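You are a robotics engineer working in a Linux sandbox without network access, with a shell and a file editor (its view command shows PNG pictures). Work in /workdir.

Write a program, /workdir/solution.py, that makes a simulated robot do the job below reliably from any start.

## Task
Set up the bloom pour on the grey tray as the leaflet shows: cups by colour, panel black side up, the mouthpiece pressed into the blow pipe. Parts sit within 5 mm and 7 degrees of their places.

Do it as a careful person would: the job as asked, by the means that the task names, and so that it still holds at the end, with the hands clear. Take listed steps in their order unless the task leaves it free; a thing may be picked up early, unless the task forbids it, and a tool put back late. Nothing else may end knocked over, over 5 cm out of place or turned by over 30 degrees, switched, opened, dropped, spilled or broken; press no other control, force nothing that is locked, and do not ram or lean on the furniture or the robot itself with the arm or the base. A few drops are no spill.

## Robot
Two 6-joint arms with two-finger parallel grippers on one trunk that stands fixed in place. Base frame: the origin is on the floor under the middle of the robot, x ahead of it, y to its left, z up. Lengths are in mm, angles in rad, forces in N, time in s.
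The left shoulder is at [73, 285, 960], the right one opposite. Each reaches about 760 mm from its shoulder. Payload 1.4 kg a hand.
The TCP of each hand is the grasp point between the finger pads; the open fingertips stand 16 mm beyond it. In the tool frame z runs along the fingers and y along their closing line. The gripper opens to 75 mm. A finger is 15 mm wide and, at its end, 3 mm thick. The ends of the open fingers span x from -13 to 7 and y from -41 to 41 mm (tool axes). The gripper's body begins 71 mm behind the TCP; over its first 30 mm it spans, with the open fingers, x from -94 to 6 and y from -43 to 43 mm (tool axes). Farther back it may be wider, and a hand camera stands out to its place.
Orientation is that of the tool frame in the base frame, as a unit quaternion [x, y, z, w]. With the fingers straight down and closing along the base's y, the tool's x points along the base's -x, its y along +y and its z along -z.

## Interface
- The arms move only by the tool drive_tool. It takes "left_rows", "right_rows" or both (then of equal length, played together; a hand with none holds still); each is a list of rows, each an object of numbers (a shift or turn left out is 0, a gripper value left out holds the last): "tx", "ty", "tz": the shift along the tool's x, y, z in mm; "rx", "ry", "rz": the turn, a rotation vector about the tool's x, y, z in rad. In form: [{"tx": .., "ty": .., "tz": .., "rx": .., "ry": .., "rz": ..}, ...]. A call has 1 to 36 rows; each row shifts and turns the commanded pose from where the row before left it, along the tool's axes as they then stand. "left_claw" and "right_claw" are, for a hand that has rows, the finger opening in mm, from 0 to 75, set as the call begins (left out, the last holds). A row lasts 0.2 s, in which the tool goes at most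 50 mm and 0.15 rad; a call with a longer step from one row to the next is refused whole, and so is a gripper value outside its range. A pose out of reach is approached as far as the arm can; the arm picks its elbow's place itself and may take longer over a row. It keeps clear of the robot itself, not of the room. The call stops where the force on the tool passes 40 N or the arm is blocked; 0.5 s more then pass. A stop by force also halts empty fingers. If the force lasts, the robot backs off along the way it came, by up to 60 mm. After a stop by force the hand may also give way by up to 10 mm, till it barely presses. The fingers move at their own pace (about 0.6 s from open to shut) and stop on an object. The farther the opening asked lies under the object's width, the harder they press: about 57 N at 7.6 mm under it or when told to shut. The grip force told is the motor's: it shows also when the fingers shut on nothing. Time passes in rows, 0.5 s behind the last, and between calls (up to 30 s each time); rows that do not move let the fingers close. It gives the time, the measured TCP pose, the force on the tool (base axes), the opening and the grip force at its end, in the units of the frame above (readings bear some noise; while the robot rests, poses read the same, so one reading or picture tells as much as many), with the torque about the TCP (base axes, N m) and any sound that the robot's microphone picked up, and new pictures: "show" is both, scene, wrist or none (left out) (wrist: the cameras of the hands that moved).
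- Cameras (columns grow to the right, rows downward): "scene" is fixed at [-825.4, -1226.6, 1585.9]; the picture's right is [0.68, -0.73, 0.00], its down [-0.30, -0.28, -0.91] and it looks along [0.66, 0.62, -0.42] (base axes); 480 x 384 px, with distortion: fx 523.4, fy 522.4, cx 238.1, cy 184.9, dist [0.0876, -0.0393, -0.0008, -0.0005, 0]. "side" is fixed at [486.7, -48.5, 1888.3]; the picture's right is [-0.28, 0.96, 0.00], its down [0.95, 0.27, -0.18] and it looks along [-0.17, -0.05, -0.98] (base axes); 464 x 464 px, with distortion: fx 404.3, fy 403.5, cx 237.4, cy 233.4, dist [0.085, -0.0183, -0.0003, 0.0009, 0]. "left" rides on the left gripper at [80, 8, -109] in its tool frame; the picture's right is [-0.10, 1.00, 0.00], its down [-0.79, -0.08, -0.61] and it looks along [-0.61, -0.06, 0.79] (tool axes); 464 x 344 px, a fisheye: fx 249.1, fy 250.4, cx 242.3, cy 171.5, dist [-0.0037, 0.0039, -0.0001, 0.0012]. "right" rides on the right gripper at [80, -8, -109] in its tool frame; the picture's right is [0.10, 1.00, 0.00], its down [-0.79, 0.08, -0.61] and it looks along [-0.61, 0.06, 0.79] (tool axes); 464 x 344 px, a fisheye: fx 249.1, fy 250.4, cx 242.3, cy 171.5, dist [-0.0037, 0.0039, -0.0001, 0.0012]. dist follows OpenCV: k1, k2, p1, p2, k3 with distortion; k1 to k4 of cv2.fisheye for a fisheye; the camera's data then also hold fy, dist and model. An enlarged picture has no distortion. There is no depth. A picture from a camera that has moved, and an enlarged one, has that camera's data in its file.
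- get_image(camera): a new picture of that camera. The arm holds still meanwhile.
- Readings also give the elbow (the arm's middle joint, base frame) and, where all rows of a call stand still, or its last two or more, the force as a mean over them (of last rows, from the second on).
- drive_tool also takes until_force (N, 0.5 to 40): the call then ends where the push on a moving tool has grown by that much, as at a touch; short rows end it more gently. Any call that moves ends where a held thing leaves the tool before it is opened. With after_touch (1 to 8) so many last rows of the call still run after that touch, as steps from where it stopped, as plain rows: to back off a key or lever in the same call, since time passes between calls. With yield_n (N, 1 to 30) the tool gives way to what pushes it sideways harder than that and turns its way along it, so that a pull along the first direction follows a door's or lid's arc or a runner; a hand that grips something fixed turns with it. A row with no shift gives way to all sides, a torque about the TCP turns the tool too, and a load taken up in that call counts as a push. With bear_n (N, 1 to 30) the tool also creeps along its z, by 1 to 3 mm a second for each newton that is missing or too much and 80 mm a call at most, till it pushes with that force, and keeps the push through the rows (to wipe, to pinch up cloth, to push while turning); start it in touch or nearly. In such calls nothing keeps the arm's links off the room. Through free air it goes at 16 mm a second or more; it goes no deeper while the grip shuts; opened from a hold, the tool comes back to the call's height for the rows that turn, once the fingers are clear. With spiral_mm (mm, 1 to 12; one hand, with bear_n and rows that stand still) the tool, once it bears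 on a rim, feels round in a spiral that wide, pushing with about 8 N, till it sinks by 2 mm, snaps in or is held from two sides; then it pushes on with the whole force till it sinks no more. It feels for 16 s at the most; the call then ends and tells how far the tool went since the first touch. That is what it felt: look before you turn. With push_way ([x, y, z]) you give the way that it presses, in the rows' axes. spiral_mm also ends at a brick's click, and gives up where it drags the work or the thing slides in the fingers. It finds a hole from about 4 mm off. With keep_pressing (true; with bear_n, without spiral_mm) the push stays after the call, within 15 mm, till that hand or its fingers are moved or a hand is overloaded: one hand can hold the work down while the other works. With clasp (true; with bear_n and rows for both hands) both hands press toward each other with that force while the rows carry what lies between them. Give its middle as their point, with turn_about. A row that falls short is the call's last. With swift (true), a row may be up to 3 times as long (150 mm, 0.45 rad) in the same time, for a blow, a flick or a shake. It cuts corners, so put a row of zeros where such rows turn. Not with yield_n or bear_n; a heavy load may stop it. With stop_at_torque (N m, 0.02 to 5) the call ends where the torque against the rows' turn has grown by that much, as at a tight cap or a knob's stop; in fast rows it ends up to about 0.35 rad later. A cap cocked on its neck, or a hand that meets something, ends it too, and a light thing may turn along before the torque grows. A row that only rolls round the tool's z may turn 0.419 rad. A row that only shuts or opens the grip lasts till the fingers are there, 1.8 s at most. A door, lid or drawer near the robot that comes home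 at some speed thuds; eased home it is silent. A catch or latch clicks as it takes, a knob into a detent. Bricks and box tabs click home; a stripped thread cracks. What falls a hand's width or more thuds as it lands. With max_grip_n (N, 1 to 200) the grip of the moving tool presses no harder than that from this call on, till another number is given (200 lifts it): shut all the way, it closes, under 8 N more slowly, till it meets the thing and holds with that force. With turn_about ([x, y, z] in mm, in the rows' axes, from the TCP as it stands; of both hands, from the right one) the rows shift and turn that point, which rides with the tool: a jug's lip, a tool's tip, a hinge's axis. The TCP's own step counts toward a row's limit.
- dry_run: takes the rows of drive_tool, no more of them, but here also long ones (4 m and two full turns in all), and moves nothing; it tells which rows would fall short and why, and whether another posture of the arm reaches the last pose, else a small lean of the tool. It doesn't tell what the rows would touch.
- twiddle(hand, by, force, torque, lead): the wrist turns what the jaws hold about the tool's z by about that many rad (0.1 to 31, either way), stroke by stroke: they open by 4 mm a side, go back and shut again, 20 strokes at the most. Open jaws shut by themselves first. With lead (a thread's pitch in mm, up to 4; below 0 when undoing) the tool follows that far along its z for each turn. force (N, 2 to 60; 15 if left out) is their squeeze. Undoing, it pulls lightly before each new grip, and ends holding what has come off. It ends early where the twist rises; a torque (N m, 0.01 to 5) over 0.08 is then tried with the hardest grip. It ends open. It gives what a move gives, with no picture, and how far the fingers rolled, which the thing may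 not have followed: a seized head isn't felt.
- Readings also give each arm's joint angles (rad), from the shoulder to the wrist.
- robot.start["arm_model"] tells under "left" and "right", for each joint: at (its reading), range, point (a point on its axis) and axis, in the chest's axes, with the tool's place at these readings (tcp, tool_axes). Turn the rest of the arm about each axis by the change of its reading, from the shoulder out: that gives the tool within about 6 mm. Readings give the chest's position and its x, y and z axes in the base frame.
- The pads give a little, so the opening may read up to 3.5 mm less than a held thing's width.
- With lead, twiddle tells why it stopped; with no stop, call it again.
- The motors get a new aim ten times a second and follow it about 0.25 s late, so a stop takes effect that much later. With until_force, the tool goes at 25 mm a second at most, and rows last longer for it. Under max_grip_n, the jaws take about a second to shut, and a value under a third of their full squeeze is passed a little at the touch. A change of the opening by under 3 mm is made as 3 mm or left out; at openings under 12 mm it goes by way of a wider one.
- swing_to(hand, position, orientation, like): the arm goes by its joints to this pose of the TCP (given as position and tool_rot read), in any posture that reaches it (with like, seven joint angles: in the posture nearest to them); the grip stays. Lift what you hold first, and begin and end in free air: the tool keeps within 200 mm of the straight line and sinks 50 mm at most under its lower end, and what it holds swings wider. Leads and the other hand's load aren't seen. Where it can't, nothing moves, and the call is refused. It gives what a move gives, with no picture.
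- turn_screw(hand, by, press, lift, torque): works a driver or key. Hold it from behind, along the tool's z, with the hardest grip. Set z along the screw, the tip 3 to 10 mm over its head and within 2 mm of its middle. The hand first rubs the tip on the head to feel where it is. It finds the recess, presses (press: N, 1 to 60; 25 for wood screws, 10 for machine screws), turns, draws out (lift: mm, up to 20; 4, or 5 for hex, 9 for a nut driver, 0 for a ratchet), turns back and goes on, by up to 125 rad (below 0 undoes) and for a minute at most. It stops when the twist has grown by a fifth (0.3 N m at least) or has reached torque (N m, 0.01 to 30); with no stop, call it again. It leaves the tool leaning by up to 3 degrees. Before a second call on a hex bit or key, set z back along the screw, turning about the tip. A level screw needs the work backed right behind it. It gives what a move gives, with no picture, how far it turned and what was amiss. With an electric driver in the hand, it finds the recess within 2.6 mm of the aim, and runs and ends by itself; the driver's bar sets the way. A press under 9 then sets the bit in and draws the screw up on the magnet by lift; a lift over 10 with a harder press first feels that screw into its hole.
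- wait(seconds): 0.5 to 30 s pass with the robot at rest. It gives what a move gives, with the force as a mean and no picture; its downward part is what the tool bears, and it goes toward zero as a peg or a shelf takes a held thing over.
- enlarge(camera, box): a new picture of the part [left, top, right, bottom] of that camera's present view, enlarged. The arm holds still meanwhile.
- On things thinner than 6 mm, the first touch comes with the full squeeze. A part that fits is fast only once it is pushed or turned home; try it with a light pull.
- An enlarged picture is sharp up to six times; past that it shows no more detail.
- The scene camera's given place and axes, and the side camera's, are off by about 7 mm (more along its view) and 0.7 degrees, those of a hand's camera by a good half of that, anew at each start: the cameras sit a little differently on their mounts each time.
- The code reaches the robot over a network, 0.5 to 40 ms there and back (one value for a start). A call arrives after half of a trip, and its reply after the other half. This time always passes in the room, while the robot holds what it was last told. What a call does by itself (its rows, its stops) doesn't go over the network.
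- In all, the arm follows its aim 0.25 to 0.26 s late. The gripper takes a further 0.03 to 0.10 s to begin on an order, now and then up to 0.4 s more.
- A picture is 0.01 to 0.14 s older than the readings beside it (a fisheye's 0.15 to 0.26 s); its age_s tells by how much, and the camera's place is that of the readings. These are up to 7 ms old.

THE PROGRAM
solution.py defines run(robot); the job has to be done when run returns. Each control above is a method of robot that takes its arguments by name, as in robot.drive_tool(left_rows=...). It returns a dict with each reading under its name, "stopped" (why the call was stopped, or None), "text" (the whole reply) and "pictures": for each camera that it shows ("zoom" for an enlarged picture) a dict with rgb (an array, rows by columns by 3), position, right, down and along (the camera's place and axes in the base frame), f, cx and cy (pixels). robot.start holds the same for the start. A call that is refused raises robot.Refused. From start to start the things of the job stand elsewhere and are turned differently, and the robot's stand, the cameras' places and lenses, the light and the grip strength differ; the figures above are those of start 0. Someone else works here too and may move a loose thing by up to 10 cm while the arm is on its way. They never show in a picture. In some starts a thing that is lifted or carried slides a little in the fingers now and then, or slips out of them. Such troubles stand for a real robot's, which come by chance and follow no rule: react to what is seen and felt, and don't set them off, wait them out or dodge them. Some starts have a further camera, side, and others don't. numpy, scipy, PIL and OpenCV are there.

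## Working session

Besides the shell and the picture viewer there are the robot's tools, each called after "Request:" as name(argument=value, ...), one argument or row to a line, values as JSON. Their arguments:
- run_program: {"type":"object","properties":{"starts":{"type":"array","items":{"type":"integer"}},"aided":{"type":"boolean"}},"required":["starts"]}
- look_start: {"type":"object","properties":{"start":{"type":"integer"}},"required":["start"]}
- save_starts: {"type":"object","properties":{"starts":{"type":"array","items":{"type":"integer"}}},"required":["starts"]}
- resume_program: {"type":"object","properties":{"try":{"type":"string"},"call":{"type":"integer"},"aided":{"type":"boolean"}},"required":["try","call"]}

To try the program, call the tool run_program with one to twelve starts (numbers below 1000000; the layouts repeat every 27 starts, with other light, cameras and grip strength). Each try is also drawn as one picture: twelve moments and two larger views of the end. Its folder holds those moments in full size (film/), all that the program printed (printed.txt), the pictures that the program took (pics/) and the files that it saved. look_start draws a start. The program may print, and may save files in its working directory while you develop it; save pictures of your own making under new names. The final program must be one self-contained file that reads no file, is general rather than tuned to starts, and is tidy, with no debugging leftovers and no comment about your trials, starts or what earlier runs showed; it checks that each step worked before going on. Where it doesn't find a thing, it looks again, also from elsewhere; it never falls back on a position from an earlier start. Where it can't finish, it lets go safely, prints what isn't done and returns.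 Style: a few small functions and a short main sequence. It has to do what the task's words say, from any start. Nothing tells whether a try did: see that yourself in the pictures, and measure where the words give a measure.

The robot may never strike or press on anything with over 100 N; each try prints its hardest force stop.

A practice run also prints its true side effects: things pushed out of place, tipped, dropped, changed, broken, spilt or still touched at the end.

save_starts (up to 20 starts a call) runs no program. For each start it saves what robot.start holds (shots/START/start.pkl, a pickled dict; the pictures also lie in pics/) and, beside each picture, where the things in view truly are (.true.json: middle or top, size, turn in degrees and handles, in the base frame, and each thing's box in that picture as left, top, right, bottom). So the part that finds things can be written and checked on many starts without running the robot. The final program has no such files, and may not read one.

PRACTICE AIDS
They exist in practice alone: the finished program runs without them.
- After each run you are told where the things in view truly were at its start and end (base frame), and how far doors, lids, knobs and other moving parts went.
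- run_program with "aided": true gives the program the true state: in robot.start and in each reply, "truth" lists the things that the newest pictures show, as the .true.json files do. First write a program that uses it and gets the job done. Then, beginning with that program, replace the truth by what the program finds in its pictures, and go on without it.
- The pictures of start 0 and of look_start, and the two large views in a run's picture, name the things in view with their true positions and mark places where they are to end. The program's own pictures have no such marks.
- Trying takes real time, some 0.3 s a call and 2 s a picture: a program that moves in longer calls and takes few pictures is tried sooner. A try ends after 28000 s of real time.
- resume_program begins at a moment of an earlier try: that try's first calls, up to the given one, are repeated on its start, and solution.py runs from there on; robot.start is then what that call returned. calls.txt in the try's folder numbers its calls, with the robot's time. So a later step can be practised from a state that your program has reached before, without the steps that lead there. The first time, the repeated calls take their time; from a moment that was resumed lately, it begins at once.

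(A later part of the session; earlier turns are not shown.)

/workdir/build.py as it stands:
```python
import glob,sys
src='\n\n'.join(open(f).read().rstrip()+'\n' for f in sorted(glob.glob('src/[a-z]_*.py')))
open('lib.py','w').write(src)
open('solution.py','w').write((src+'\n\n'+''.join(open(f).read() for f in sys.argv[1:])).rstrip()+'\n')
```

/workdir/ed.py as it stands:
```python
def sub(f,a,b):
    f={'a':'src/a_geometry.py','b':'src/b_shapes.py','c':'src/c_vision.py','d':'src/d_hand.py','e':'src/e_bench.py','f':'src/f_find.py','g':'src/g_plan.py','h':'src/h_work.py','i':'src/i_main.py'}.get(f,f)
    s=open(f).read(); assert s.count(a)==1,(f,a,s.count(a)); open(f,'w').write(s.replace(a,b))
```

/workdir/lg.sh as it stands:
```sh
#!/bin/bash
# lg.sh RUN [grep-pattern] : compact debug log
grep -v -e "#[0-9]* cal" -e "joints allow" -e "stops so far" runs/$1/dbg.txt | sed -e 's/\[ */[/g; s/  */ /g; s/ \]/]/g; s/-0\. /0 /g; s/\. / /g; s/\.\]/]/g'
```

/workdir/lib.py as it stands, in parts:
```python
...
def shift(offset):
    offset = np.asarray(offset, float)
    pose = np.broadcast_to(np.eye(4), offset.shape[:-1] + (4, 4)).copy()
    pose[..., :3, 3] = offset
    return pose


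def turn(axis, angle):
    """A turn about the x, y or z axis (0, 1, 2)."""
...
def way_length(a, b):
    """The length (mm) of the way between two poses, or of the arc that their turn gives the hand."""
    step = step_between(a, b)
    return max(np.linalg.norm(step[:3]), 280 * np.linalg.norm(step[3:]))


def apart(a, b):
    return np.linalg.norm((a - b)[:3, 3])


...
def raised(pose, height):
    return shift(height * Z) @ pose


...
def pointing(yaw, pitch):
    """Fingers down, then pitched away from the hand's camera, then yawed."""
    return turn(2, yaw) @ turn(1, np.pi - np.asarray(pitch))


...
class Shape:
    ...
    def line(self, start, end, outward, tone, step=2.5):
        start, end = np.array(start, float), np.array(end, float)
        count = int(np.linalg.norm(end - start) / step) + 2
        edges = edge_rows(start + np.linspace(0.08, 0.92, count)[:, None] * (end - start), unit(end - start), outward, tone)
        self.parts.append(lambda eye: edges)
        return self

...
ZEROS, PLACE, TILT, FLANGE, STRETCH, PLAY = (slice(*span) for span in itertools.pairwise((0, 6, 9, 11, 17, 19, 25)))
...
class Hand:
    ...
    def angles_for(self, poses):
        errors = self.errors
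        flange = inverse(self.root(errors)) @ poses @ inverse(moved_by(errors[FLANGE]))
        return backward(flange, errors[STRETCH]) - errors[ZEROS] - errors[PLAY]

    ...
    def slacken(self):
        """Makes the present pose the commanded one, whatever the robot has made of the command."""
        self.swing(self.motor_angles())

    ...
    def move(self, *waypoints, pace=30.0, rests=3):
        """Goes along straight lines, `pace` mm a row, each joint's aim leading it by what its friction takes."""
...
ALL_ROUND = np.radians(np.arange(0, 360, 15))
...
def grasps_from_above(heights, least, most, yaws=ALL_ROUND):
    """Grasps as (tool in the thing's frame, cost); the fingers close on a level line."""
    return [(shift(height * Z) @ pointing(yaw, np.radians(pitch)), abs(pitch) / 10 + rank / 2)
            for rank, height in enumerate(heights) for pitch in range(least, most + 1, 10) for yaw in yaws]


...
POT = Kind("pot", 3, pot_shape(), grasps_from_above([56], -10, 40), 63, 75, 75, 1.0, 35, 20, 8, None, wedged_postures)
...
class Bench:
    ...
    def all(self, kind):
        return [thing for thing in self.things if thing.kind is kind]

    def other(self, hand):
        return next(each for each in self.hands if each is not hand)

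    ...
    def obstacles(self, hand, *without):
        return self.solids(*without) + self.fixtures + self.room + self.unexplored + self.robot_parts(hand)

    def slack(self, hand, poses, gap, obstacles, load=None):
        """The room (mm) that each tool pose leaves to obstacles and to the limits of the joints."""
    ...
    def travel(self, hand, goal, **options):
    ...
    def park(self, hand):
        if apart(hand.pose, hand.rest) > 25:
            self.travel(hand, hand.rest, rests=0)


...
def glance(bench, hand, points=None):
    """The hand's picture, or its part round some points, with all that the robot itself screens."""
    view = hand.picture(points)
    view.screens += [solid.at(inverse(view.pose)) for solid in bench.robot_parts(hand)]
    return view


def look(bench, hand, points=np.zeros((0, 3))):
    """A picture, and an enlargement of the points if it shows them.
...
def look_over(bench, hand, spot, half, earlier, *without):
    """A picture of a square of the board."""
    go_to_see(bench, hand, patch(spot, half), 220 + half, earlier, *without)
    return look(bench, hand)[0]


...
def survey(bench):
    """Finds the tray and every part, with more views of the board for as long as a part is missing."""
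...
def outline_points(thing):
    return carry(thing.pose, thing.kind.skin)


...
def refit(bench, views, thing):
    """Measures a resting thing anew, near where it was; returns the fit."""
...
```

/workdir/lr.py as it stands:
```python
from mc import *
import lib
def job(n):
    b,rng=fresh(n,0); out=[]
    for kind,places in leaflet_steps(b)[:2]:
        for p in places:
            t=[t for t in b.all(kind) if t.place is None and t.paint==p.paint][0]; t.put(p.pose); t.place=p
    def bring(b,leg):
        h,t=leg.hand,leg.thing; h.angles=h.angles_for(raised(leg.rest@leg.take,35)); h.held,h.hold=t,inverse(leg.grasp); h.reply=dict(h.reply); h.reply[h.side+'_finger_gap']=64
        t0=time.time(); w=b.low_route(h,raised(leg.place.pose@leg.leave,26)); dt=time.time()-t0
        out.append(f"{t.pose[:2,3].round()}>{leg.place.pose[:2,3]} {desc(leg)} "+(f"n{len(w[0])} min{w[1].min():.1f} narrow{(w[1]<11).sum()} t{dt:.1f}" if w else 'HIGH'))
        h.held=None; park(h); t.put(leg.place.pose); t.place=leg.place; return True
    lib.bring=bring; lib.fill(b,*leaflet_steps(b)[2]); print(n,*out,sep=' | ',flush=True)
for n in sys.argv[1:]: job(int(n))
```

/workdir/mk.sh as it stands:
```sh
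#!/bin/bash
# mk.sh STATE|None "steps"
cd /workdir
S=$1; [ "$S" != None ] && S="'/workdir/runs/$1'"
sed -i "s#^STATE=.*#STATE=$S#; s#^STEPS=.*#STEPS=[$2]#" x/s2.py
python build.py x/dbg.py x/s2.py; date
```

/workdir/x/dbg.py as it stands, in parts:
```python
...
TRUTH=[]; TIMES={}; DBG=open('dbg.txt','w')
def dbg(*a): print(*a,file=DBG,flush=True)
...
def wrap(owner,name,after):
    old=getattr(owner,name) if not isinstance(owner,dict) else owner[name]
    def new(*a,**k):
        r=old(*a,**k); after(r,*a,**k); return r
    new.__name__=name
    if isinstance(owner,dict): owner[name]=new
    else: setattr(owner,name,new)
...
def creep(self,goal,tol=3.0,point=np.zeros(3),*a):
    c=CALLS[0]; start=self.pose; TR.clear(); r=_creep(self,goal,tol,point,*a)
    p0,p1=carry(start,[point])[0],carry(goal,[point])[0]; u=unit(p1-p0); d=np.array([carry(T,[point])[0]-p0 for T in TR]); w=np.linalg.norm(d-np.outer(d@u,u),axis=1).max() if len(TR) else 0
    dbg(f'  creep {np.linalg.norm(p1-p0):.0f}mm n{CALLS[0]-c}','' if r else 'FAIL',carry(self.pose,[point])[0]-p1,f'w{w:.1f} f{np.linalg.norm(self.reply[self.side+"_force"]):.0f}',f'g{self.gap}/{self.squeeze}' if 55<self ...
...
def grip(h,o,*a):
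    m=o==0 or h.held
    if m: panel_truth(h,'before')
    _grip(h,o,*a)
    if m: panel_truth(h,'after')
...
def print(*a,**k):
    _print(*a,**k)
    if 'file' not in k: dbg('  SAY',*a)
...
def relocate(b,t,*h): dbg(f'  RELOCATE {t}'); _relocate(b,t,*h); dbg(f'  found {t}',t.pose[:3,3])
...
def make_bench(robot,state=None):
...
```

```bash
cd /workdir; cat > x/s12.py <<'EOF'
CR=[]; N=[]
wrap(Hand,'follow_readings',lambda r,h,a: (CR.extend([1]*('crack' in h.reply['text'])),h.gap<70 and N.append(h.gap)))
def true_pot(h,t):
    o=np.r_[np.round((np.array([47.7,73.1])-BENCH[0].hands[1].errors[PLACE][:2])/50)*50+(342.3,-3.1),729]
    return min((x for x in TRUTH if 'pot' in x['name']),key=lambda x:np.linalg.norm(t.pose[:3,3]+o-x['centre']))
def best_yaw(bench,h,t,pitch,rng):
    Y=np.arange(0,360,20)+rng.uniform(0,20)
    T=np.array([shift(t.pose[:3,3]*(1,1,0)+56*Z)@pointing(np.radians(k),np.radians(pitch)) for k in Y])
    ok=np.minimum(bench.slack(h,T,75,bench.obstacles(h,t)),bench.slack(h,raised(T,35),75,bench.obstacles(h,t)))
    return Y[np.argmax(ok-2*np.abs(h.angles_for(T)[:,5])-3*np.array([way_length(h.pose,x) for x in T])/280)]
def run(robot):
  bench=make_bench(robot); rng=np.random.default_rng(int(abs(robot.start['left_position'][0])*100)+SEED); R=[]
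  try:
    for h in bench.hands[::-1]: h.slacken(); h.move(h.rest,rests=0)
    survey(bench); T1=time.time()
    for k,t in enumerate(sorted(bench.all(POT),key=lambda t:t.pose[1,3])[:2]):
      h=bench.hands[0 if t.pose[1,3]>0 else 1]; bench.park(bench.other(h)); h.grip(75); CR.clear(); home=t.pose
      try:
        look_over(bench,h,t.pose[:2,3],60,[])
        while not CR and time.time()-T1<(k+1)*SPAN and apart(home,t.pose)<25:
          pitch=PITCHES[rng.integers(len(PITCHES))]; yaw=best_yaw(bench,h,t,pitch,rng); A=turn(2,np.radians(yaw))[:3,:3]
          pose=lambda f=0: shift(t.pose[:3,3]*(1,1,0)+56*Z+f*A[:,0])@pointing(np.radians(yaw),np.radians(pitch))
          bench.travel(h,raised(pose(),30))
          if not refit(bench,look(bench,h,outline_points(t)),t).good: relocate(bench,t); continue
          for f in rng.permutation(OFFSETS if pitch>15 else [0,0]):
            if way_length(h.pose,raised(pose(),25))>30 or time.time()-T1>(k+1)*SPAN: break
            h.creep(raised(pose(f),20)); refit(bench,[glance(bench,h,outline_points(t))],t); x0=true_pot(h,t); p0=np.array(x0['centre']); T=pose(f)
            h.creep(raised(T,20),1.5); h.grip(GAP); out=[]; N.clear()
            for dz in DEPTHS:
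                ok=h.creep(raised(T,dz),1.5); out.append(f"{h.pose[2,3]:.0f}{'' if ok else 'X'}:{h.squeeze}")
                if h.squeeze>2 or not ok: break
            top=h.pose; e=(top-T)[:3,3]@A; h.robot.get_image(camera=h.side); p1=np.array(true_pot(h,t)['centre'])
            h.creep(raised(top,14)); h.robot.get_image(camera=h.side); x=true_pot(h,t); q=h.squeeze
            h.creep(top); h.grip(75)
            dbg('  W',k,'p',pitch,'f',f,'rel',round((yaw-x0['yaw'])%30),*out,'tool',e[:2],'push',((p1-p0)@A)[:2],'lift',(np.array(x['centre'])-p1)@A,x.get('tilt'),q,'gaps',min(N),max(N),'CRACK' if CR else ''); R.append(0)
            if CR: print('CRACK'); break
          h.creep(raised(pose(),30))
      except Trouble as e: print(repr(e))
  except (Exception,SystemExit) as e: traceback.print_exc(limit=-2)
  print(len(R))
SPAN=300; SEED=0; GAP=63
PITCHES=[0,30,40,40]; OFFSETS=[-8,-4,0,4]; DEPTHS=(10,5,0,-3,-6)
EOF
python build.py x/dbg.py x/s12.py
```

```text
(no output)
```

Request:
run_program(
  starts=[14,4,3],
  aided=true,
)

```text
start 14: the program ran to its end; ended at 387 s after 353 calls; force stops 0; side effects: none; picture: runs/073_start14/film.png
truly, at the start (base frame, mm): stand pot middle [542.0, 387.0, 759.0], turned -130.0 degrees; stand pot middle [542.0, 512.0, 759.0], turned 180.0 degrees; primed oval panel middle [367.0, 452.0, 787.0], turned -90.0 degrees; mixing stick middle [583.0, -45.0, 794.0], turned 0.0 degrees; lidded black paint cup middle [392.0, -158.0, 754.0], turned -90.0 degrees; lidded white paint cup middle [307.0, -250.0, 754.0], turned 138.0 degrees; stand pot middle [487.0, -150.0, 759.0], turned -80.0 degrees; lidded pink paint cup middle [317.0, -158.0, 754.0], turned -90.0 degrees; mixing stick middle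 [583.0, -168.0, 794.0], turned 0.0 degrees; mixing stick middle [583.0, -86.0, 794.0], turned 0.0 degrees; lidded yellow paint cup middle [317.0, -78.0, 754.0], turned -90.0 degrees; mixing stick middle [583.0, -209.0, 794.0], turned 0.0 degrees; lidded purple paint cup middle [392.0, -78.0, 754.0], turned -90.0 degrees; activator bottle middle [421.0, -260.0, 771.0], turned -168.0 degrees; short blow pipe middle [477.0, -245.0, 802.0], turned 180.0 degrees; mixing stick middle [583.0, -127.0, 794.0], turned 0.0 degrees
truly, at the end (base frame, mm): stand pot middle [548.0, 387.0, 759.0], turned -131.0 degrees; stand pot middle [542.0, 512.0, 759.0], turned 180.0 degrees; primed oval panel middle [367.0, 452.0, 787.0], turned -90.0 degrees; mixing stick middle [584.0, -45.0, 794.0], turned 0.0 degrees; lidded black paint cup middle [392.0, -158.0, 754.0], turned -90.0 degrees; lidded white paint cup middle [307.0, -250.0, 754.0], turned 138.0 degrees; stand pot middle [514.0, -104.0, 759.0], turned -79.0 degrees; lidded pink paint cup middle [317.0, -158.0, 754.0], turned -90.0 degrees; mixing stick middle [584.0, -168.0, 794.0], turned 0.0 degrees; mixing stick middle [584.0, -86.0, 794.0], turned 0.0 degrees; lidded yellow paint cup middle [317.0, -78.0, 754.0], turned -90.0 degrees; mixing stick middle [584.0, -209.0, 794.0], turned 0.0 degrees; lidded purple paint cup middle [392.0, -78.0, 754.0], turned -90.0 degrees; activator bottle middle [421.0, -260.0, 771.0], turned -168.0 degrees; short blow pipe middle [477.0, -245.0, 802.0], turned 180.0 degrees; mixing stick middle [584.0, -127.0, 794.0], turned 0.0 degrees
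5

start 4: the program ran to its end; ended at 426 s after 392 calls; force stops 0; side effects: none; picture: runs/073_start4/film.png
truly, at the start (base frame, mm): stand pot middle [542.0, 387.0, 759.0], turned -130.0 degrees; stand pot middle [542.0, 512.0, 759.0], turned 180.0 degrees; primed oval panel middle [367.0, 452.0, 787.0], turned -90.0 degrees; mixing stick middle [583.0, -45.0, 794.0], turned 0.0 degrees; lidded black paint cup middle [392.0, -158.0, 754.0], turned -90.0 degrees; lidded white paint cup middle [295.0, -242.0, 754.0], turned 81.0 degrees; stand pot middle [487.0, -150.0, 759.0], turned -80.0 degrees; lidded pink paint cup middle [317.0, -158.0, 754.0], turned -90.0 degrees; mixing stick middle [583.0, -168.0, 794.0], turned 0.0 degrees; mixing stick middle [583.0, -86.0, 794.0], turned 0.0 degrees; lidded yellow paint cup middle [317.0, -78.0, 754.0], turned -90.0 degrees; mixing stick middle [583.0, -209.0, 794.0], turned 0.0 degrees; lidded purple paint cup middle [392.0, -78.0, 754.0], turned -90.0 degrees; activator bottle middle [521.0, -65.0, 771.0], turned 91.0 degrees; short blow pipe middle [477.0, -245.0, 802.0], turned 180.0 degrees; mixing stick middle [583.0, -127.0, 794.0], turned 0.0 degrees
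truly, at the end (base frame, mm): stand pot middle [534.0, 377.0, 759.0], turned -139.0 degrees; stand pot middle [542.0, 512.0, 759.0], turned 180.0 degrees; primed oval panel middle [367.0, 452.0, 787.0], turned -90.0 degrees; mixing stick middle [584.0, -45.0, 794.0], turned 0.0 degrees; lidded black paint cup middle [392.0, -158.0, 754.0], turned -90.0 degrees; lidded white paint cup middle [295.0, -242.0, 754.0], turned 81.0 degrees; stand pot middle [476.0, -154.0, 759.0], turned -83.0 degrees; lidded pink paint cup middle [317.0, -158.0, 754.0], turned -90.0 degrees; mixing stick middle [584.0, -168.0, 794.0], turned 0.0 degrees; mixing stick middle [584.0, -86.0, 794.0], turned 0.0 degrees; lidded yellow paint cup middle [317.0, -78.0, 754.0], turned -90.0 degrees; mixing stick middle [584.0, -209.0, 794.0], turned 0.0 degrees; lidded purple paint cup middle [392.0, -78.0, 754.0], turned -90.0 degrees; activator bottle middle [521.0, -65.0, 771.0], turned 91.0 degrees; short blow pipe middle [477.0, -245.0, 802.0], turned 180.0 degrees; mixing stick middle [584.0, -127.0, 794.0], turned 0.0 degrees
8

start 3: the program ran to its end; ended at 382 s after 343 calls; force stops 0; side effects: none; picture: runs/073_start3/film.png
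truly, at the start (base frame, mm): stand pot middle [492.0, 237.0, 759.0], turned -130.0 degrees; stand pot middle [492.0, 362.0, 759.0], turned 180.0 degrees; primed oval panel middle [317.0, 302.0, 787.0], turned -90.0 degrees; mixing stick middle [533.0, -195.0, 794.0], turned 0.0 degrees; lidded black paint cup middle [342.0, -308.0, 754.0], turned -90.0 degrees; lidded white paint cup middle [272.0, -411.0, 754.0], turned -5.0 degrees; stand pot middle [437.0, -300.0, 759.0], turned -80.0 degrees; lidded pink paint cup middle [267.0, -308.0, 754.0], turned -90.0 degrees; mixing stick middle [533.0, -318.0, 794.0], turned 0.0 degrees; mixing stick middle [533.0, -236.0, 794.0], turned 0.0 degrees; lidded yellow paint cup middle [267.0, -228.0, 754.0], turned -90.0 degrees; mixing stick middle [533.0, -359.0, 794.0], turned 0.0 degrees; lidded purple paint cup middle [342.0, -228.0, 754.0], turned -90.0 degrees; activator bottle middle [339.0, -405.0, 771.0], turned 118.0 degrees; short blow pipe middle [427.0, -395.0, 802.0], turned 180.0 degrees; mixing stick middle [533.0, -277.0, 794.0], turned 0.0 degrees
truly, at the end (base frame, mm): stand pot middle [497.0, 234.0, 759.0], turned -127.0 degrees; stand pot middle [492.0, 362.0, 759.0], turned 180.0 degrees; primed oval panel middle [317.0, 302.0, 787.0], turned -90.0 degrees; mixing stick middle [534.0, -195.0, 794.0], turned 0.0 degrees; lidded black paint cup middle [342.0, -308.0, 754.0], turned -90.0 degrees; lidded white paint cup middle [272.0, -411.0, 754.0], turned -5.0 degrees; stand pot middle [441.0, -299.0, 759.0], turned -78.0 degrees; lidded pink paint cup middle [267.0, -308.0, 754.0], turned -90.0 degrees; mixing stick middle [534.0, -318.0, 794.0], turned 0.0 degrees; mixing stick middle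 [534.0, -236.0, 794.0], turned 0.0 degrees; lidded yellow paint cup middle [267.0, -228.0, 754.0], turned -90.0 degrees; mixing stick middle [534.0, -359.0, 794.0], turned 0.0 degrees; lidded purple paint cup middle [342.0, -228.0, 754.0], turned -90.0 degrees; activator bottle middle [339.0, -405.0, 771.0], turned 118.0 degrees; short blow pipe middle [427.0, -395.0, 802.0], turned 180.0 degrees; mixing stick middle [534.0, -277.0, 794.0], turned 0.0 degrees
7
```

```bash
cd /workdir; grep -H "^  W" runs/073_*/dbg.txt | sed 's#runs/073_start##; s#/dbg.txt:  W##' | sort -k4,4n -k6,6n | cut -c1-190
```

```text
14 1 p 0 f 0 rel 28 68:0.4 63:1.1 58:3.1 tool [-0.3  1.4] push [-0.6  2.9] lift [ 1.6 -2.7 14. ] 1 2.9 gaps 63.1 63.5 
14 1 p 0 f 0 rel 28 68:1.3 61:1.3 58:2.9 tool [0.6 0.2] push [-0.4  2. ] lift [ 0.6 -2.9 13. ] 0 2.1 gaps 63.1 63.6 
3 1 p 0 f 0 rel 21 67:0.0 62:1.1 58:1.5 55:2.6 tool [-0.1  1.8] push [-0.6  1.9] lift [ 0.6 -1.9 12. ] 1 2.6 gaps 63.0 63.5 
3 1 p 0 f 0 rel 23 68:0.0 62:0.7 58:1.6 55:2.1 tool [-0.4  1.2] push [0.4 2.2] lift [-0.7 -1.3 14. ] 0 2.2 gaps 63.0 63.5 
3 1 p 0 f 0 rel 6 67:0.7 63:2.2 tool [-0.4  0.7] push [1. 3.] lift [ 0.  0. 13.] 0 1.5 gaps 63.0 63.4 
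3 1 p 0 f 0 rel 6 67:1.8 63:2.2 tool [-0.1  1.1] push [-0.  2.] lift [ 1.  1. 13.] 0 1.2 gaps 63.0 63.2 
3 0 p 30 f -8 rel 21 67:0.1 62:0.6 58X:1.9 tool [ 3.7 -0.5] push [ 2. -1.] lift [-2.  0. 13.] 1 2.1 gaps 63.0 63.4 
3 0 p 30 f -4 rel 20 67:0.7 62:1.3 58:1.3 55X:2.6 tool [ 3.4 -0.1] push [1. 1.] lift [-2.  0. 13.] 1 3.2 gaps 63.0 63.5 
3 0 p 30 f 0 rel 19 68:0.2 62:0.9 57:2.0 55:2.6 tool [ 2.5 -0. ] push [ 2. -0.] lift [-3.   1.1 13. ] 1 2.8 gaps 63.0 63.5 
4 0 p 30 f 0 rel 8 67:0.0 62:0.7 58:2.3 tool [ 1.2 -0.5] push [ 0.6 -2.2] lift [-2.8  0.1 13. ] 0 1.3 gaps 63.0 63.4 
4 0 p 30 f 4 rel 16 66:0.0 62:0.7 58:1.2 54:1.6 51:2.9 tool [2.3 0.4] push [-0.  1.] lift [-2. -0. 14.] 1 1.1 gaps 63.0 63.4 
4 0 p 30 f 4 rel 9 66:0.2 63:0.1 55:0.2 54:0.9 51:1.3 tool [ 1.1 -0.2] push [-5.7 -1.1] lift [-2.7  3.   0. ] 0 0.0 gaps 63.0 63.2 
14 1 p 40 f -8 rel 14 67:0.1 62:1.1 57:1.6 55:1.7 52:2.5 tool [ 2.5 -0.8] push [ 2.5 -1.7] lift [-3.1  0.8 14. ] 1 2.2 gaps 63.1 63.6 
4 1 p 40 f -8 rel 27 68:0.2 62:1.6 58:2.2 tool [ 0.9 -0.9] push [ 2.8 -1.5] lift [-1.4  1.5 13. ] 0 1.8 gaps 63.0 63.4 
14 1 p 40 f -4 rel 13 65:0.2 62:0.9 57:1.0 55:1.6 53:2.4 tool [ 1.8 -1.1] push [ 3.9 -1.4] lift [-1.7  1.1 14. ] 1 2.0 gaps 63.1 63.6 
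4 1 p 40 f -4 rel 8 67:0.4 61:0.5 57:2.0 55:1.6 52:2.4 tool [ 1.8 -0.8] push [ 1.3 -1.5] lift [-1.2  2.9 13. ] 1 2.6 gaps 63.0 63.4 
14 1 p 40 f 0 rel 14 66:0.2 62:1.3 57:1.8 55:1.9 52:2.7 tool [ 1.9 -0.9] push [1.4 0.3] lift [-3.6 -0.  13. ] 0 3.1 gaps 62.5 63.3 
4 0 p 40 f 4 rel 13 66:0.2 60:0.0 58:0.1 55:0.5 50:0.6 tool [1.9 0.8] push [-3.1  1.8] lift [-1.  -0.1 12. ] 0 0.3 gaps 63.0 63.2 
4 1 p 40 f 4 rel 25 65:0.0 62:0.1 58:0.7 54:0.6 51:1.3 tool [ 1.2 -0.7] push [-3.6  0.5] lift [-0.7  0.7  0. ] 0 0.1 gaps 63.0 63.0 
4 1 p 40 f 4 rel 25 67:0.0 62:0.0 58:0.5 53:0.3 51:0.9 tool [ 0.8 -0.4] push [-6.3  0.9] lift [-2.1  0.8 13. ] 0 0.5 gaps 63.0 63.0 
```

```bash
cd /workdir; cat > e6.py <<'EOF'
from ed import sub
sub('e','''def grasps_from_above(heights, least, most, yaws=ALL_ROUND):
    """Grasps as (tool in the thing's frame, cost); the fingers close on a level line."""
    return [(shift(height * Z) @ pointing(yaw, np.radians(pitch)), abs(pitch) / 10 + rank / 2)''','''def grasps_from_above(heights, least, most, yaws=ALL_ROUND, beyond=0):
    """Grasps as (tool in the thing's frame, cost); the fingers close on a level line, so far `beyond` the TCP."""
    return [(shift(height * Z) @ pointing(yaw, np.radians(pitch)) @ shift(-beyond * Z), abs(pitch) / 10 + rank / 2)''')
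sub('e','grasps_from_above([56], -10, 40), 63,','grasps_from_above([46], -10, 40, beyond=10), 63,')
EOF
python e6.py; python build.py; echo 1 14 6 19 10 0 | xargs -P 2 -n 3 python lr.py | cut -c1-260; ./mk.sh None ""
```

```text
1 | [100. 240.]>[6. 0.] l[4+3 y-70 p0] n37 min4.4 narrow10 t1.1 | [  45. -297.]>[-82. -54.] r[4+4 y130 p0] n27 min15.8 narrow0 t0.8 | [125. 378.]>[-82.  54.] l[4+3 y55 p40] n44 min4.1 narrow10 t1.9
14 | [100. 240.]>[6. 0.] l[4+3 y-70 p0] n37 min4.4 narrow10 t1.3 | [  45. -297.]>[-82. -54.] r[4+3 y115 p10] n27 min15.9 narrow0 t0.5 | [100. 365.]>[-82.  54.] l[4+3 y30 p30] n40 min4.5 narrow9 t1.9
19 | [100. 240.]>[6. 0.] l[4+3 y5 p0] n37 min4.2 narrow10 t1.5 | [  45. -297.]>[-82. -54.] r[4+4 y85 p10] n27 min15.9 narrow0 t1.3 | [144. 379.]>[-82.  54.] l[4+5 y46 p40] n48 min4.5 narrow10 t1.6
6 | [100. 240.]>[6. 0.] l[4+3 y-70 p0] n37 min4.4 narrow10 t1.1 | [  43. -276.]>[-82. -54.] r[4+4 y124 p0] n28 min16.0 narrow0 t0.7 | [ 80. 380.]>[-82.  54.] l[4+4 y73 p40] n43 min4.4 narrow10 t1.9
10 | [115. 250.]>[6. 0.] l[4+3 y-16 p0] n39 min4.5 narrow10 t1.4 | [  45. -297.]>[-82. -54.] r[4+3 y85 p10] n27 min15.9 narrow0 t1.7 | [ 85. 380.]>[-82.  54.] l[5+4 y90 p30] HIGH
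0 | [130. 239.]>[6. 0.] l[4+3 y-11 p0] n39 min4.4 narrow9 t0.9 | [  45. -297.]>[-82. -54.] r[4+3 y85 p10] n27 min15.9 narrow0 t1.0 | [100. 365.]>[-82.  54.] l[4+3 y-15 p0] n40 min4.5 narrow9 t1.5
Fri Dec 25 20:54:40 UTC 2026
```

Request:
run_program(
  starts=[14,10,19,16],
  aided=true,
)

```text
start 14: the program ran to its end; ended at 1923 s after 2184 calls; force stops 0; side effects: none; picture: runs/074_start14/film.png
truly, at the start (base frame, mm): stand pot middle [542.0, 387.0, 759.0], turned -130.0 degrees; stand pot middle [542.0, 512.0, 759.0], turned 180.0 degrees; primed oval panel middle [367.0, 452.0, 787.0], turned -90.0 degrees; mixing stick middle [583.0, -45.0, 794.0], turned 0.0 degrees; lidded black paint cup middle [392.0, -158.0, 754.0], turned -90.0 degrees; lidded white paint cup middle [307.0, -250.0, 754.0], turned 138.0 degrees; stand pot middle [487.0, -150.0, 759.0], turned -80.0 degrees; lidded pink paint cup middle [317.0, -158.0, 754.0], turned -90.0 degrees; mixing stick middle [583.0, -168.0, 794.0], turned 0.0 degrees; mixing stick middle [583.0, -86.0, 794.0], turned 0.0 degrees; lidded yellow paint cup middle [317.0, -78.0, 754.0], turned -90.0 degrees; mixing stick middle [583.0, -209.0, 794.0], turned 0.0 degrees; lidded purple paint cup middle [392.0, -78.0, 754.0], turned -90.0 degrees; activator bottle middle [421.0, -260.0, 771.0], turned -168.0 degrees; short blow pipe middle [477.0, -245.0, 802.0], turned 180.0 degrees; mixing stick middle [583.0, -127.0, 794.0], turned 0.0 degrees
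truly, at the end (base frame, mm): stand pot middle [445.0, 147.0, 764.0], turned 97.0 degrees; stand pot middle [356.0, 198.0, 764.0], turned 89.0 degrees; primed oval panel middle [390.0, 147.0, 797.0], turned -90.0 degrees; mixing stick middle [549.0, 206.0, 803.0], turned -86.0 degrees; lidded black paint cup middle [550.0, 273.0, 759.0], turned -90.0 degrees; lidded white paint cup middle [551.0, 209.0, 759.0], turned -87.0 degrees; stand pot middle [357.0, 92.0, 764.0], turned -36.0 degrees; lidded pink paint cup middle [551.0, 82.0, 759.0], turned -90.0 degrees; mixing stick middle [583.0, -168.0, 794.0], turned 0.0 degrees; mixing stick middle [583.0, -86.0, 794.0], turned 0.0 degrees; lidded yellow paint cup middle [550.0, 19.0, 759.0], turned -91.0 degrees; mixing stick middle [583.0, -209.0, 794.0], turned 0.0 degrees; lidded purple paint cup middle [550.0, 146.0, 759.0], turned -91.0 degrees; activator bottle middle [472.0, 274.0, 776.0], turned -75.0 degrees; short blow pipe middle [476.0, -245.0, 802.0], turned 180.0 degrees; mixing stick middle [644.0, 217.0, 721.0], turned -1.0 degrees
things have been moved near the purple cup
the stick does not go into its place
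the stick does not go into its place
the stick does not go into its place
the stick does not go into its place
Giving up: the stick cannot be put down
Not done: stick, pipe, mouthpiece
real 3635 cpu 222

start 10: the program did not end by itself; ended at 1496 s after 1401 calls; force stops 0; side effects: bs tube is still touched; picture: runs/074_start10/film.png
truly, at the start (base frame, mm): stand pot middle [457.0, 247.0, 759.0], turned -106.0 degrees; stand pot middle [427.0, 377.0, 759.0], turned 15.0 degrees; primed oval panel middle [267.0, 302.0, 787.0], turned -90.0 degrees; mixing stick middle [483.0, -195.0, 794.0], turned 0.0 degrees; lidded black paint cup middle [292.0, -308.0, 754.0], turned -90.0 degrees; lidded white paint cup middle [217.0, -388.0, 754.0], turned -90.0 degrees; stand pot middle [387.0, -300.0, 759.0], turned -80.0 degrees; lidded pink paint cup middle [217.0, -308.0, 754.0], turned -90.0 degrees; mixing stick middle [483.0, -318.0, 794.0], turned 0.0 degrees; mixing stick middle [483.0, -236.0, 794.0], turned 0.0 degrees; lidded yellow paint cup middle [217.0, -228.0, 754.0], turned -90.0 degrees; mixing stick middle [483.0, -359.0, 794.0], turned 0.0 degrees; lidded purple paint cup middle [292.0, -228.0, 754.0], turned -90.0 degrees; activator bottle middle [396.0, -213.0, 771.0], turned -8.0 degrees; short blow pipe middle [377.0, -395.0, 802.0], turned 180.0 degrees; mixing stick middle [483.0, -277.0, 794.0], turned 0.0 degrees
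truly, at the end (base frame, mm): stand pot middle [348.0, -3.0, 764.0], turned -59.0 degrees; stand pot middle [261.0, 49.0, 764.0], turned -164.0 degrees; primed oval panel middle [292.0, -3.0, 797.0], turned -90.0 degrees; mixing stick middle [454.0, -1.0, 803.0], turned 90.0 degrees; lidded black paint cup middle [454.0, 122.0, 759.0], turned -90.0 degrees; lidded white paint cup middle [455.0, 59.0, 759.0], turned -91.0 degrees; stand pot middle [258.0, -57.0, 764.0], turned -125.0 degrees; lidded pink paint cup middle [454.0, -66.0, 759.0], turned -89.0 degrees; mixing stick middle [453.0, -127.0, 803.0], turned 90.0 degrees; mixing stick middle [455.0, 62.0, 803.0], turned 89.0 degrees; lidded yellow paint cup middle [453.0, -130.0, 759.0], turned -90.0 degrees; mixing stick middle [455.0, -63.0, 803.0], turned 91.0 degrees; lidded purple paint cup middle [453.0, -4.0, 759.0], turned -90.0 degrees; activator bottle middle [378.0, 125.0, 776.0], turned 34.0 degrees; short blow pipe middle [376.0, -136.0, 807.0], turned 174.0 degrees; mixing stick middle [454.0, 124.0, 803.0], turned 90.0 degrees

start 19: the program ran to its end; ended at 1889 s after 1755 calls; force stops 0; side effects: none; picture: runs/074_start19/film.png
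truly, at the start (base frame, mm): stand pot middle [442.0, 287.0, 759.0], turned -130.0 degrees; stand pot middle [486.0, 426.0, 759.0], turned -74.0 degrees; primed oval panel middle [267.0, 352.0, 787.0], turned -90.0 degrees; mixing stick middle [483.0, -145.0, 794.0], turned 0.0 degrees; lidded black paint cup middle [292.0, -258.0, 754.0], turned -90.0 degrees; lidded white paint cup middle [217.0, -338.0, 754.0], turned -90.0 degrees; stand pot middle [387.0, -250.0, 759.0], turned -80.0 degrees; lidded pink paint cup middle [217.0, -258.0, 754.0], turned -90.0 degrees; mixing stick middle [483.0, -268.0, 794.0], turned 0.0 degrees; mixing stick middle [483.0, -186.0, 794.0], turned 0.0 degrees; lidded yellow paint cup middle [217.0, -178.0, 754.0], turned -90.0 degrees; mixing stick middle [483.0, -309.0, 794.0], turned 0.0 degrees; lidded purple paint cup middle [292.0, -178.0, 754.0], turned -90.0 degrees; activator bottle middle [292.0, -338.0, 771.0], turned -90.0 degrees; short blow pipe middle [377.0, -345.0, 802.0], turned 180.0 degrees; mixing stick middle [483.0, -227.0, 794.0], turned 0.0 degrees
truly, at the end (base frame, mm): stand pot middle [348.0, 48.0, 764.0], turned 140.0 degrees; stand pot middle [261.0, 99.0, 764.0], turned 110.0 degrees; primed oval panel middle [293.0, 47.0, 797.0], turned -90.0 degrees; mixing stick middle [455.0, 111.0, 803.0], turned 90.0 degrees; lidded black paint cup middle [453.0, 172.0, 759.0], turned -91.0 degrees; lidded white paint cup middle [454.0, 109.0, 759.0], turned 90.0 degrees; stand pot middle [258.0, -6.0, 764.0], turned -172.0 degrees; lidded pink paint cup middle [453.0, -16.0, 759.0], turned -88.0 degrees; mixing stick middle [453.0, -77.0, 803.0], turned 90.0 degrees; mixing stick middle [454.0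, 50.0, 803.0], turned 89.0 degrees; lidded yellow paint cup middle [454.0, -80.0, 759.0], turned -90.0 degrees; mixing stick middle [453.0, 175.0, 803.0], turned 89.0 degrees; lidded purple paint cup middle [453.0, 47.0, 759.0], turned -91.0 degrees; activator bottle middle [377.0, 173.0, 776.0], turned -3.0 degrees; short blow pipe middle [374.0, -85.0, 807.0], turned -171.0 degrees; mixing stick middle [451.0, -14.0, 803.0], turned 92.0 degrees
things have been moved near the yellow cup
the white cup was not lifted
The bloom pour is set up.
real 3213 cpu 306

start 16: the program ran to its end; ended at 1746 s after 1666 calls; force stops 0; side effects: none; picture: runs/074_start16/film.png
truly, at the start (base frame, mm): stand pot middle [542.0, 337.0, 759.0], turned -130.0 degrees; stand pot middle [542.0, 462.0, 759.0], turned 180.0 degrees; primed oval panel middle [367.0, 402.0, 787.0], turned -90.0 degrees; mixing stick middle [583.0, -95.0, 794.0], turned 0.0 degrees; lidded black paint cup middle [392.0, -208.0, 754.0], turned -90.0 degrees; lidded white paint cup middle [313.0, -279.0, 754.0], turned 81.0 degrees; stand pot middle [487.0, -200.0, 759.0], turned -80.0 degrees; lidded pink paint cup middle [317.0, -208.0, 754.0], turned -90.0 degrees; mixing stick middle [583.0, -218.0, 794.0], turned 0.0 degrees; mixing stick middle [583.0, -136.0, 794.0], turned 0.0 degrees; lidded yellow paint cup middle [317.0, -128.0, 754.0], turned -90.0 degrees; mixing stick middle [583.0, -259.0, 794.0], turned 0.0 degrees; lidded purple paint cup middle [392.0, -128.0, 754.0], turned -90.0 degrees; activator bottle middle [412.0, -307.0, 771.0], turned -45.0 degrees; short blow pipe middle [477.0, -295.0, 802.0], turned 180.0 degrees; mixing stick middle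 [583.0, -177.0, 794.0], turned 0.0 degrees
truly, at the end (base frame, mm): stand pot middle [446.0, 98.0, 764.0], turned 135.0 degrees; stand pot middle [359.0, 151.0, 764.0], turned 134.0 degrees; primed oval panel middle [392.0, 96.0, 797.0], turned -89.0 degrees; mixing stick middle [553.0, 220.0, 803.0], turned -86.0 degrees; lidded black paint cup middle [555.0, 224.0, 759.0], turned -86.0 degrees; lidded white paint cup middle [554.0, 161.0, 759.0], turned -92.0 degrees; stand pot middle [360.0, 43.0, 764.0], turned -172.0 degrees; lidded pink paint cup middle [554.0, 33.0, 759.0], turned -90.0 degrees; mixing stick middle [552.0, 164.0, 803.0], turned 88.0 degrees; mixing stick middle [555.0, 35.0, 803.0], turned 89.0 degrees; lidded yellow paint cup middle [555.0, -29.0, 759.0], turned -92.0 degrees; mixing stick middle [553.0, -26.0, 803.0], turned 87.0 degrees; lidded purple paint cup middle [555.0, 97.0, 759.0], turned -94.0 degrees; activator bottle middle [477.0, 226.0, 776.0], turned 4.0 degrees; short blow pipe middle [478.0, -35.0, 807.0], turned -140.0 degrees; mixing stick middle [553.0, 99.0, 803.0], turned 86.0 degrees
the pink cup was not lifted
The bloom pour is set up.
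real 3019 cpu 255
```

```bash
cd /workdir; for d in runs/074_*; do echo $d; cat $d/printed.txt | tail -12; grep END $d/dbg.txt; done; grep -h took runs/074_*/dbg.txt | grep "took 6[0-9]"
```

```text
runs/074_start10
runs/074_start14
things have been moved near the purple cup
the stick does not go into its place
the stick does not go into its place
the stick does not go into its place
the stick does not go into its place
Giving up: the stick cannot be put down
Not done: stick, pipe, mouthpiece
real 3635 cpu 222
  END cup (-4.3,0.1|-90|0) (-3.3,-0.9|-87|0) (-3.3,-1.9|-90|0) (-4.3,-1.9|-91|0) (-4.3,-0.9|-91|0)
  END stick (-5.3,-3.9|-86|6) (28.7,-188.9|0|3) (28.7,-106.9|0|3) (28.7,-229.9|0|3) (89.7,7.1|-1|90)
  END bottle (-5.3,-0.9|-75|0)
  END pot (-3.3,0.1|97|0) (-4.3,-2.9|89|0) (-3.3,-0.9|-36|0)
  END panel (-2.3,0.1|-90|0)
  END pipe (-1.3,-259.9|180|0)
runs/074_start16
the pink cup was not lifted
The bloom pour is set up.
real 3019 cpu 255
  END cup (0.7,1.1|-86|0) (-0.3,1.1|-92|0) (-0.3,-0.9|-90|0) (0.7,0.1|-92|0) (0.7,0.1|-94|0)
  END stick (-1.3,-2.9|-86|6) (-2.3,4.1|88|6) (0.7,1.1|89|3) (-1.3,3.1|87|4) (-1.3,2.1|86|4)
  END bottle (-0.3,1.1|4|0)
  END pot (-2.3,1.1|135|0) (-1.3,0.1|134|0) (-0.3,0.1|-172|0)
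  END panel (-0.3,-0.9|-89|0)
  END pipe (0.7,0.1|-140|0)
runs/074_start19
things have been moved near the yellow cup
the white cup was not lifted
The bloom pour is set up.
real 3213 cpu 306
  END cup (-1.3,-0.9|-91|0) (-0.3,-0.9|90|0) (-1.3,0.1|-88|0) (-0.3,-0.9|-90|0) (-1.3,0.1|-91|0)
  END stick (0.7,1.1|90|3) (-1.3,2.1|90|5) (-0.3,3.1|89|5) (-1.3,2.1|89|3) (-3.3,2.1|92|3)
  END bottle (-0.3,-1.9|-3|0)
  END pot (-0.3,1.1|140|0) (0.7,-1.9|110|0) (-2.3,1.1|-172|0)
  END panel (0.7,0.1|-90|0)
  END pipe (-3.3,0.1|-171|4)
  took 63.4 2.8N z 65
  took 63.4 2.3N z 55
  took 63.4 2.9N z 54
  took 63.3 2.3N z 58
  took 63.5 2.2N z 54
  took 63.5 2.2N z 54
  took 62.9 2.3N z 56
  took 63.2 3.0N z 57
  took 63.2 2.1N z 59
  took 63.4 2.4N z 58
  took 63.4 2.7N z 59
  took 63.4 2.4N z 56
```

```bash
cd /workdir; ls runs/074_start10 | head -50 | tr '\n' ' '; tail -25 runs/074_start10/dbg.txt | cut -c1-200; tail -5 runs/074_start10/calls.txt | cut -c1-300; cat runs/074_start10/printed.txt; ls -l --time-style=full-iso runs/074_start10/dbg.txt runs/074_start1[469]/dbg.txt; uptime; free -m
```

```text
calls.txt dbg.txt film film.png pics printed.txt solution.py state101.pkl state1084.pkl state1156.pkl state1234.pkl state1309.pkl state1366.pkl state176.pkl state253.pkl state318.pkl state34.pkl state372.pkl state418.pkl state467.pkl state559.pkl state636.pkl state700.pkl state766.pkl state848.pkl state923.pkl state996.pkl   #187 hold 189/0.64 [ 0.2 -0.  -0.3 -0.  -0.   0. ] ERR[-0.1  0.3 -0.3]
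  creep 4mm n2  [ 0.1 -0.2 -2.2] w1.3 f3 
  creep 6mm n3  [-0.4 -0.3 -0.4] w1.5 f3 
  creep 35mm n6  [-1.2 -0.9 -0.1] w1.5 f4 
  grip 38 -> 38.2 0.1N z 141.7
  creep 0mm n1  [0. 0. 0.] w0.0 f1 
  creep 22mm n5  [-1.  -0.6 -0.8] w1.3 f3 
  #189 cal r 206/0.72 [-0.4  0.5 -0.   0.   0.1 -0. ]
  #189 refit pipe 198/0.71 [-0.  -0.  -0.3  0.2 -0.3  0. ] -> [  35.  -132.     4.7] yaw 0 lean 0.4 ERR[ 0.9  0.6 -0.3]
  PUT pipe misfit [0.6 0.4]
== call 1366 t1946 right mouthpiece [ 109.2 -399.5] -> [  34.3 -132.5  132.7] cost 13 yaw -92 pitch 40 h 62
  grip 32 -> 32.2 0.1N z 284.6
  #191 refit mouthpiece 141/0.73 [ 2.   0.1 -0.1 -0.3  0.  -0.1] -> [ 111.2 -399.5   -0.4] yaw -2 lean 0.3 
  creep 8mm n2  [-0.4 -0.2 -0.9] w1.8 f6 
  creep 49mm n8  [0.4 0.3 0.3] w2.1 f2 
  #192 refit mouthpiece 73/0.75 [ 1.4  0.1 -0.3  0.4 -0.2 -0.1] -> [ 112.6 -399.4   -0.7] yaw -2 lean 0.2 
  creep 1mm n1  [-0.7 -0.6 -0.3] w1.0 f6 
  grip 0 -> 10.1 60.4N z 61.0
  took 10.1 60.4N z 61
  creep 47mm n8  [-1.3  0.3  0.7] w1.4 f6 
  #194 cal r 153/0.67 [-0.5  0.6  0.3  0.1  0.   0. ]
  #194 cal2 r 483/0.81 [-0.  -0.6 -0.1  0.   0.1 -0. ]
  #194 refit pipe 131/0.66 [ 0.6 -1.1 -0.4 -0.2 -0.5  0.2] -> [  35.6 -133.2    4.3] yaw 0 lean 0.8 ERR[ 0.9 -0.3 -0.7]
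  #194 hold 94/0.64 [-1.1  0.2  0.4 -0.5 -1.6  0.6] 
  creep 10mm n3  [-1. -0. -1.] w2.1 f1 
1397 1478.6 s drive_tool
1398 1480.5 s drive_tool
1399 1483.9 s drive_tool
1400 1490.4 s get_image
1401 1496.3 s enlarge
-rw-r--r-- 1 agent agent 34217 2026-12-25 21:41:38.617167077 +0000 runs/074_start10/dbg.txt
-rw-r--r-- 1 agent agent 32505 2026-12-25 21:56:27.245199556 +0000 runs/074_start14/dbg.txt
-rw-r--r-- 1 agent agent 33405 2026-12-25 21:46:06.865176881 +0000 runs/074_start16/dbg.txt
-rw-r--r-- 1 agent agent 40590 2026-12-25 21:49:24.101184090 +0000 runs/074_start19/dbg.txt
 21:58:11 up 17:54,  0 users,  load average: 0.08, 0.48, 1.89
               total        used        free      shared  buff/cache   available
Mem:            3984         354        3341          13         524        3630
Swap:              0           0           0
```

```bash
cd /workdir; grep -n "^==" runs/074_start14/dbg.txt | cut -c1-150; cat lk.sh
```

```text
15:== call 34 t170 left purple cup [ -50.  -225.4] -> [112.   0.   5.] cost 10 yaw -45 pitch 20 h 52
28:== call 45 t214 left yellow cup [-125.1 -225.5] -> [ 112. -126.    5.] cost 11 yaw -46 pitch 30 h 52
56:== call 115 t290 left black cup [ -50.  -305.2] -> [112. 126.   5.] cost 14 yaw -76 pitch 30 h 52
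81:== call 212 t393 left purple cup [ -30.  -248.2] -> [112.   0.   5.] cost 10 yaw -30 pitch 30 h 52
107:== call 270 t450 left pink cup [-124.9 -305.3] -> [112. -63.   5.] cost 12 yaw -61 pitch 30 h 52
136:== call 340 t513 left white cup [-134.9 -397.4] -> [112.  63.   5.] cost 20 yaw -86 pitch 50 h 52
163:== call 395 t581 right bottle [ -21.  -407.2] -> [ -90. -125.    5.] cost 12 yaw 10 pitch 50 h 42
189:== call 444 t635 left bottle [ -90.  -124.7] -> [ 35. 128.   5.] cost 10 yaw -54 pitch 0 h 42
214:== call 515 t717 left pot [100.  240.2] -> [6. 0. 5.] cost 14 yaw 118 pitch 0 h 56
243:== call 621 t827 right pot [  45.  -297.1] -> [-82. -54.   5.] cost 16 yaw 122 pitch 0 h 56
276:== call 702 t926 left pot [100.1 365.2] -> [-82.  54.   5.] cost 19 yaw 74 pitch 30 h 55
308:== call 815 t1071 right panel [-75.1 305.3] -> [-50.   0.  65.] cost 18 yaw 176 pitch 78 h 3
339:== call 913 t1244 left stick [ 139.8 -192.2] -> [112.1  61.9   7.9] cost 30 yaw -0 pitch 50 h 88
370:== call 1041 t1415 right stick [ 139.7 -274. ] -> [112.4  -0.7   8. ] cost 26 yaw -0 pitch 70 h 119
401:== call 1134 t1541 left stick [112.5   1. ] -> [112.4  -0.7   8. ] cost 30 yaw -91 pitch 46 h 110
#!/bin/bash
./lg.sh $1 | grep -e "^==" -e FAIL -e STOP -e TEXT -e REACH -e REFUSED -e RELOC -e found -e PUT -e SAY -e END | sed -E "s/stopped in row [0-9]+ .(left|right) hand.: //; s/; the commanded.*//" | sed 's/^== call/==/; s/ cost / c/; s/ yaw / y/; s/ pitch / p/; s/ PUT .* misfit/ P/' | awk '/^==/{printf "\n"} {printf "%s;", $0}' | cut -c1-${2:-330}; echo
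```

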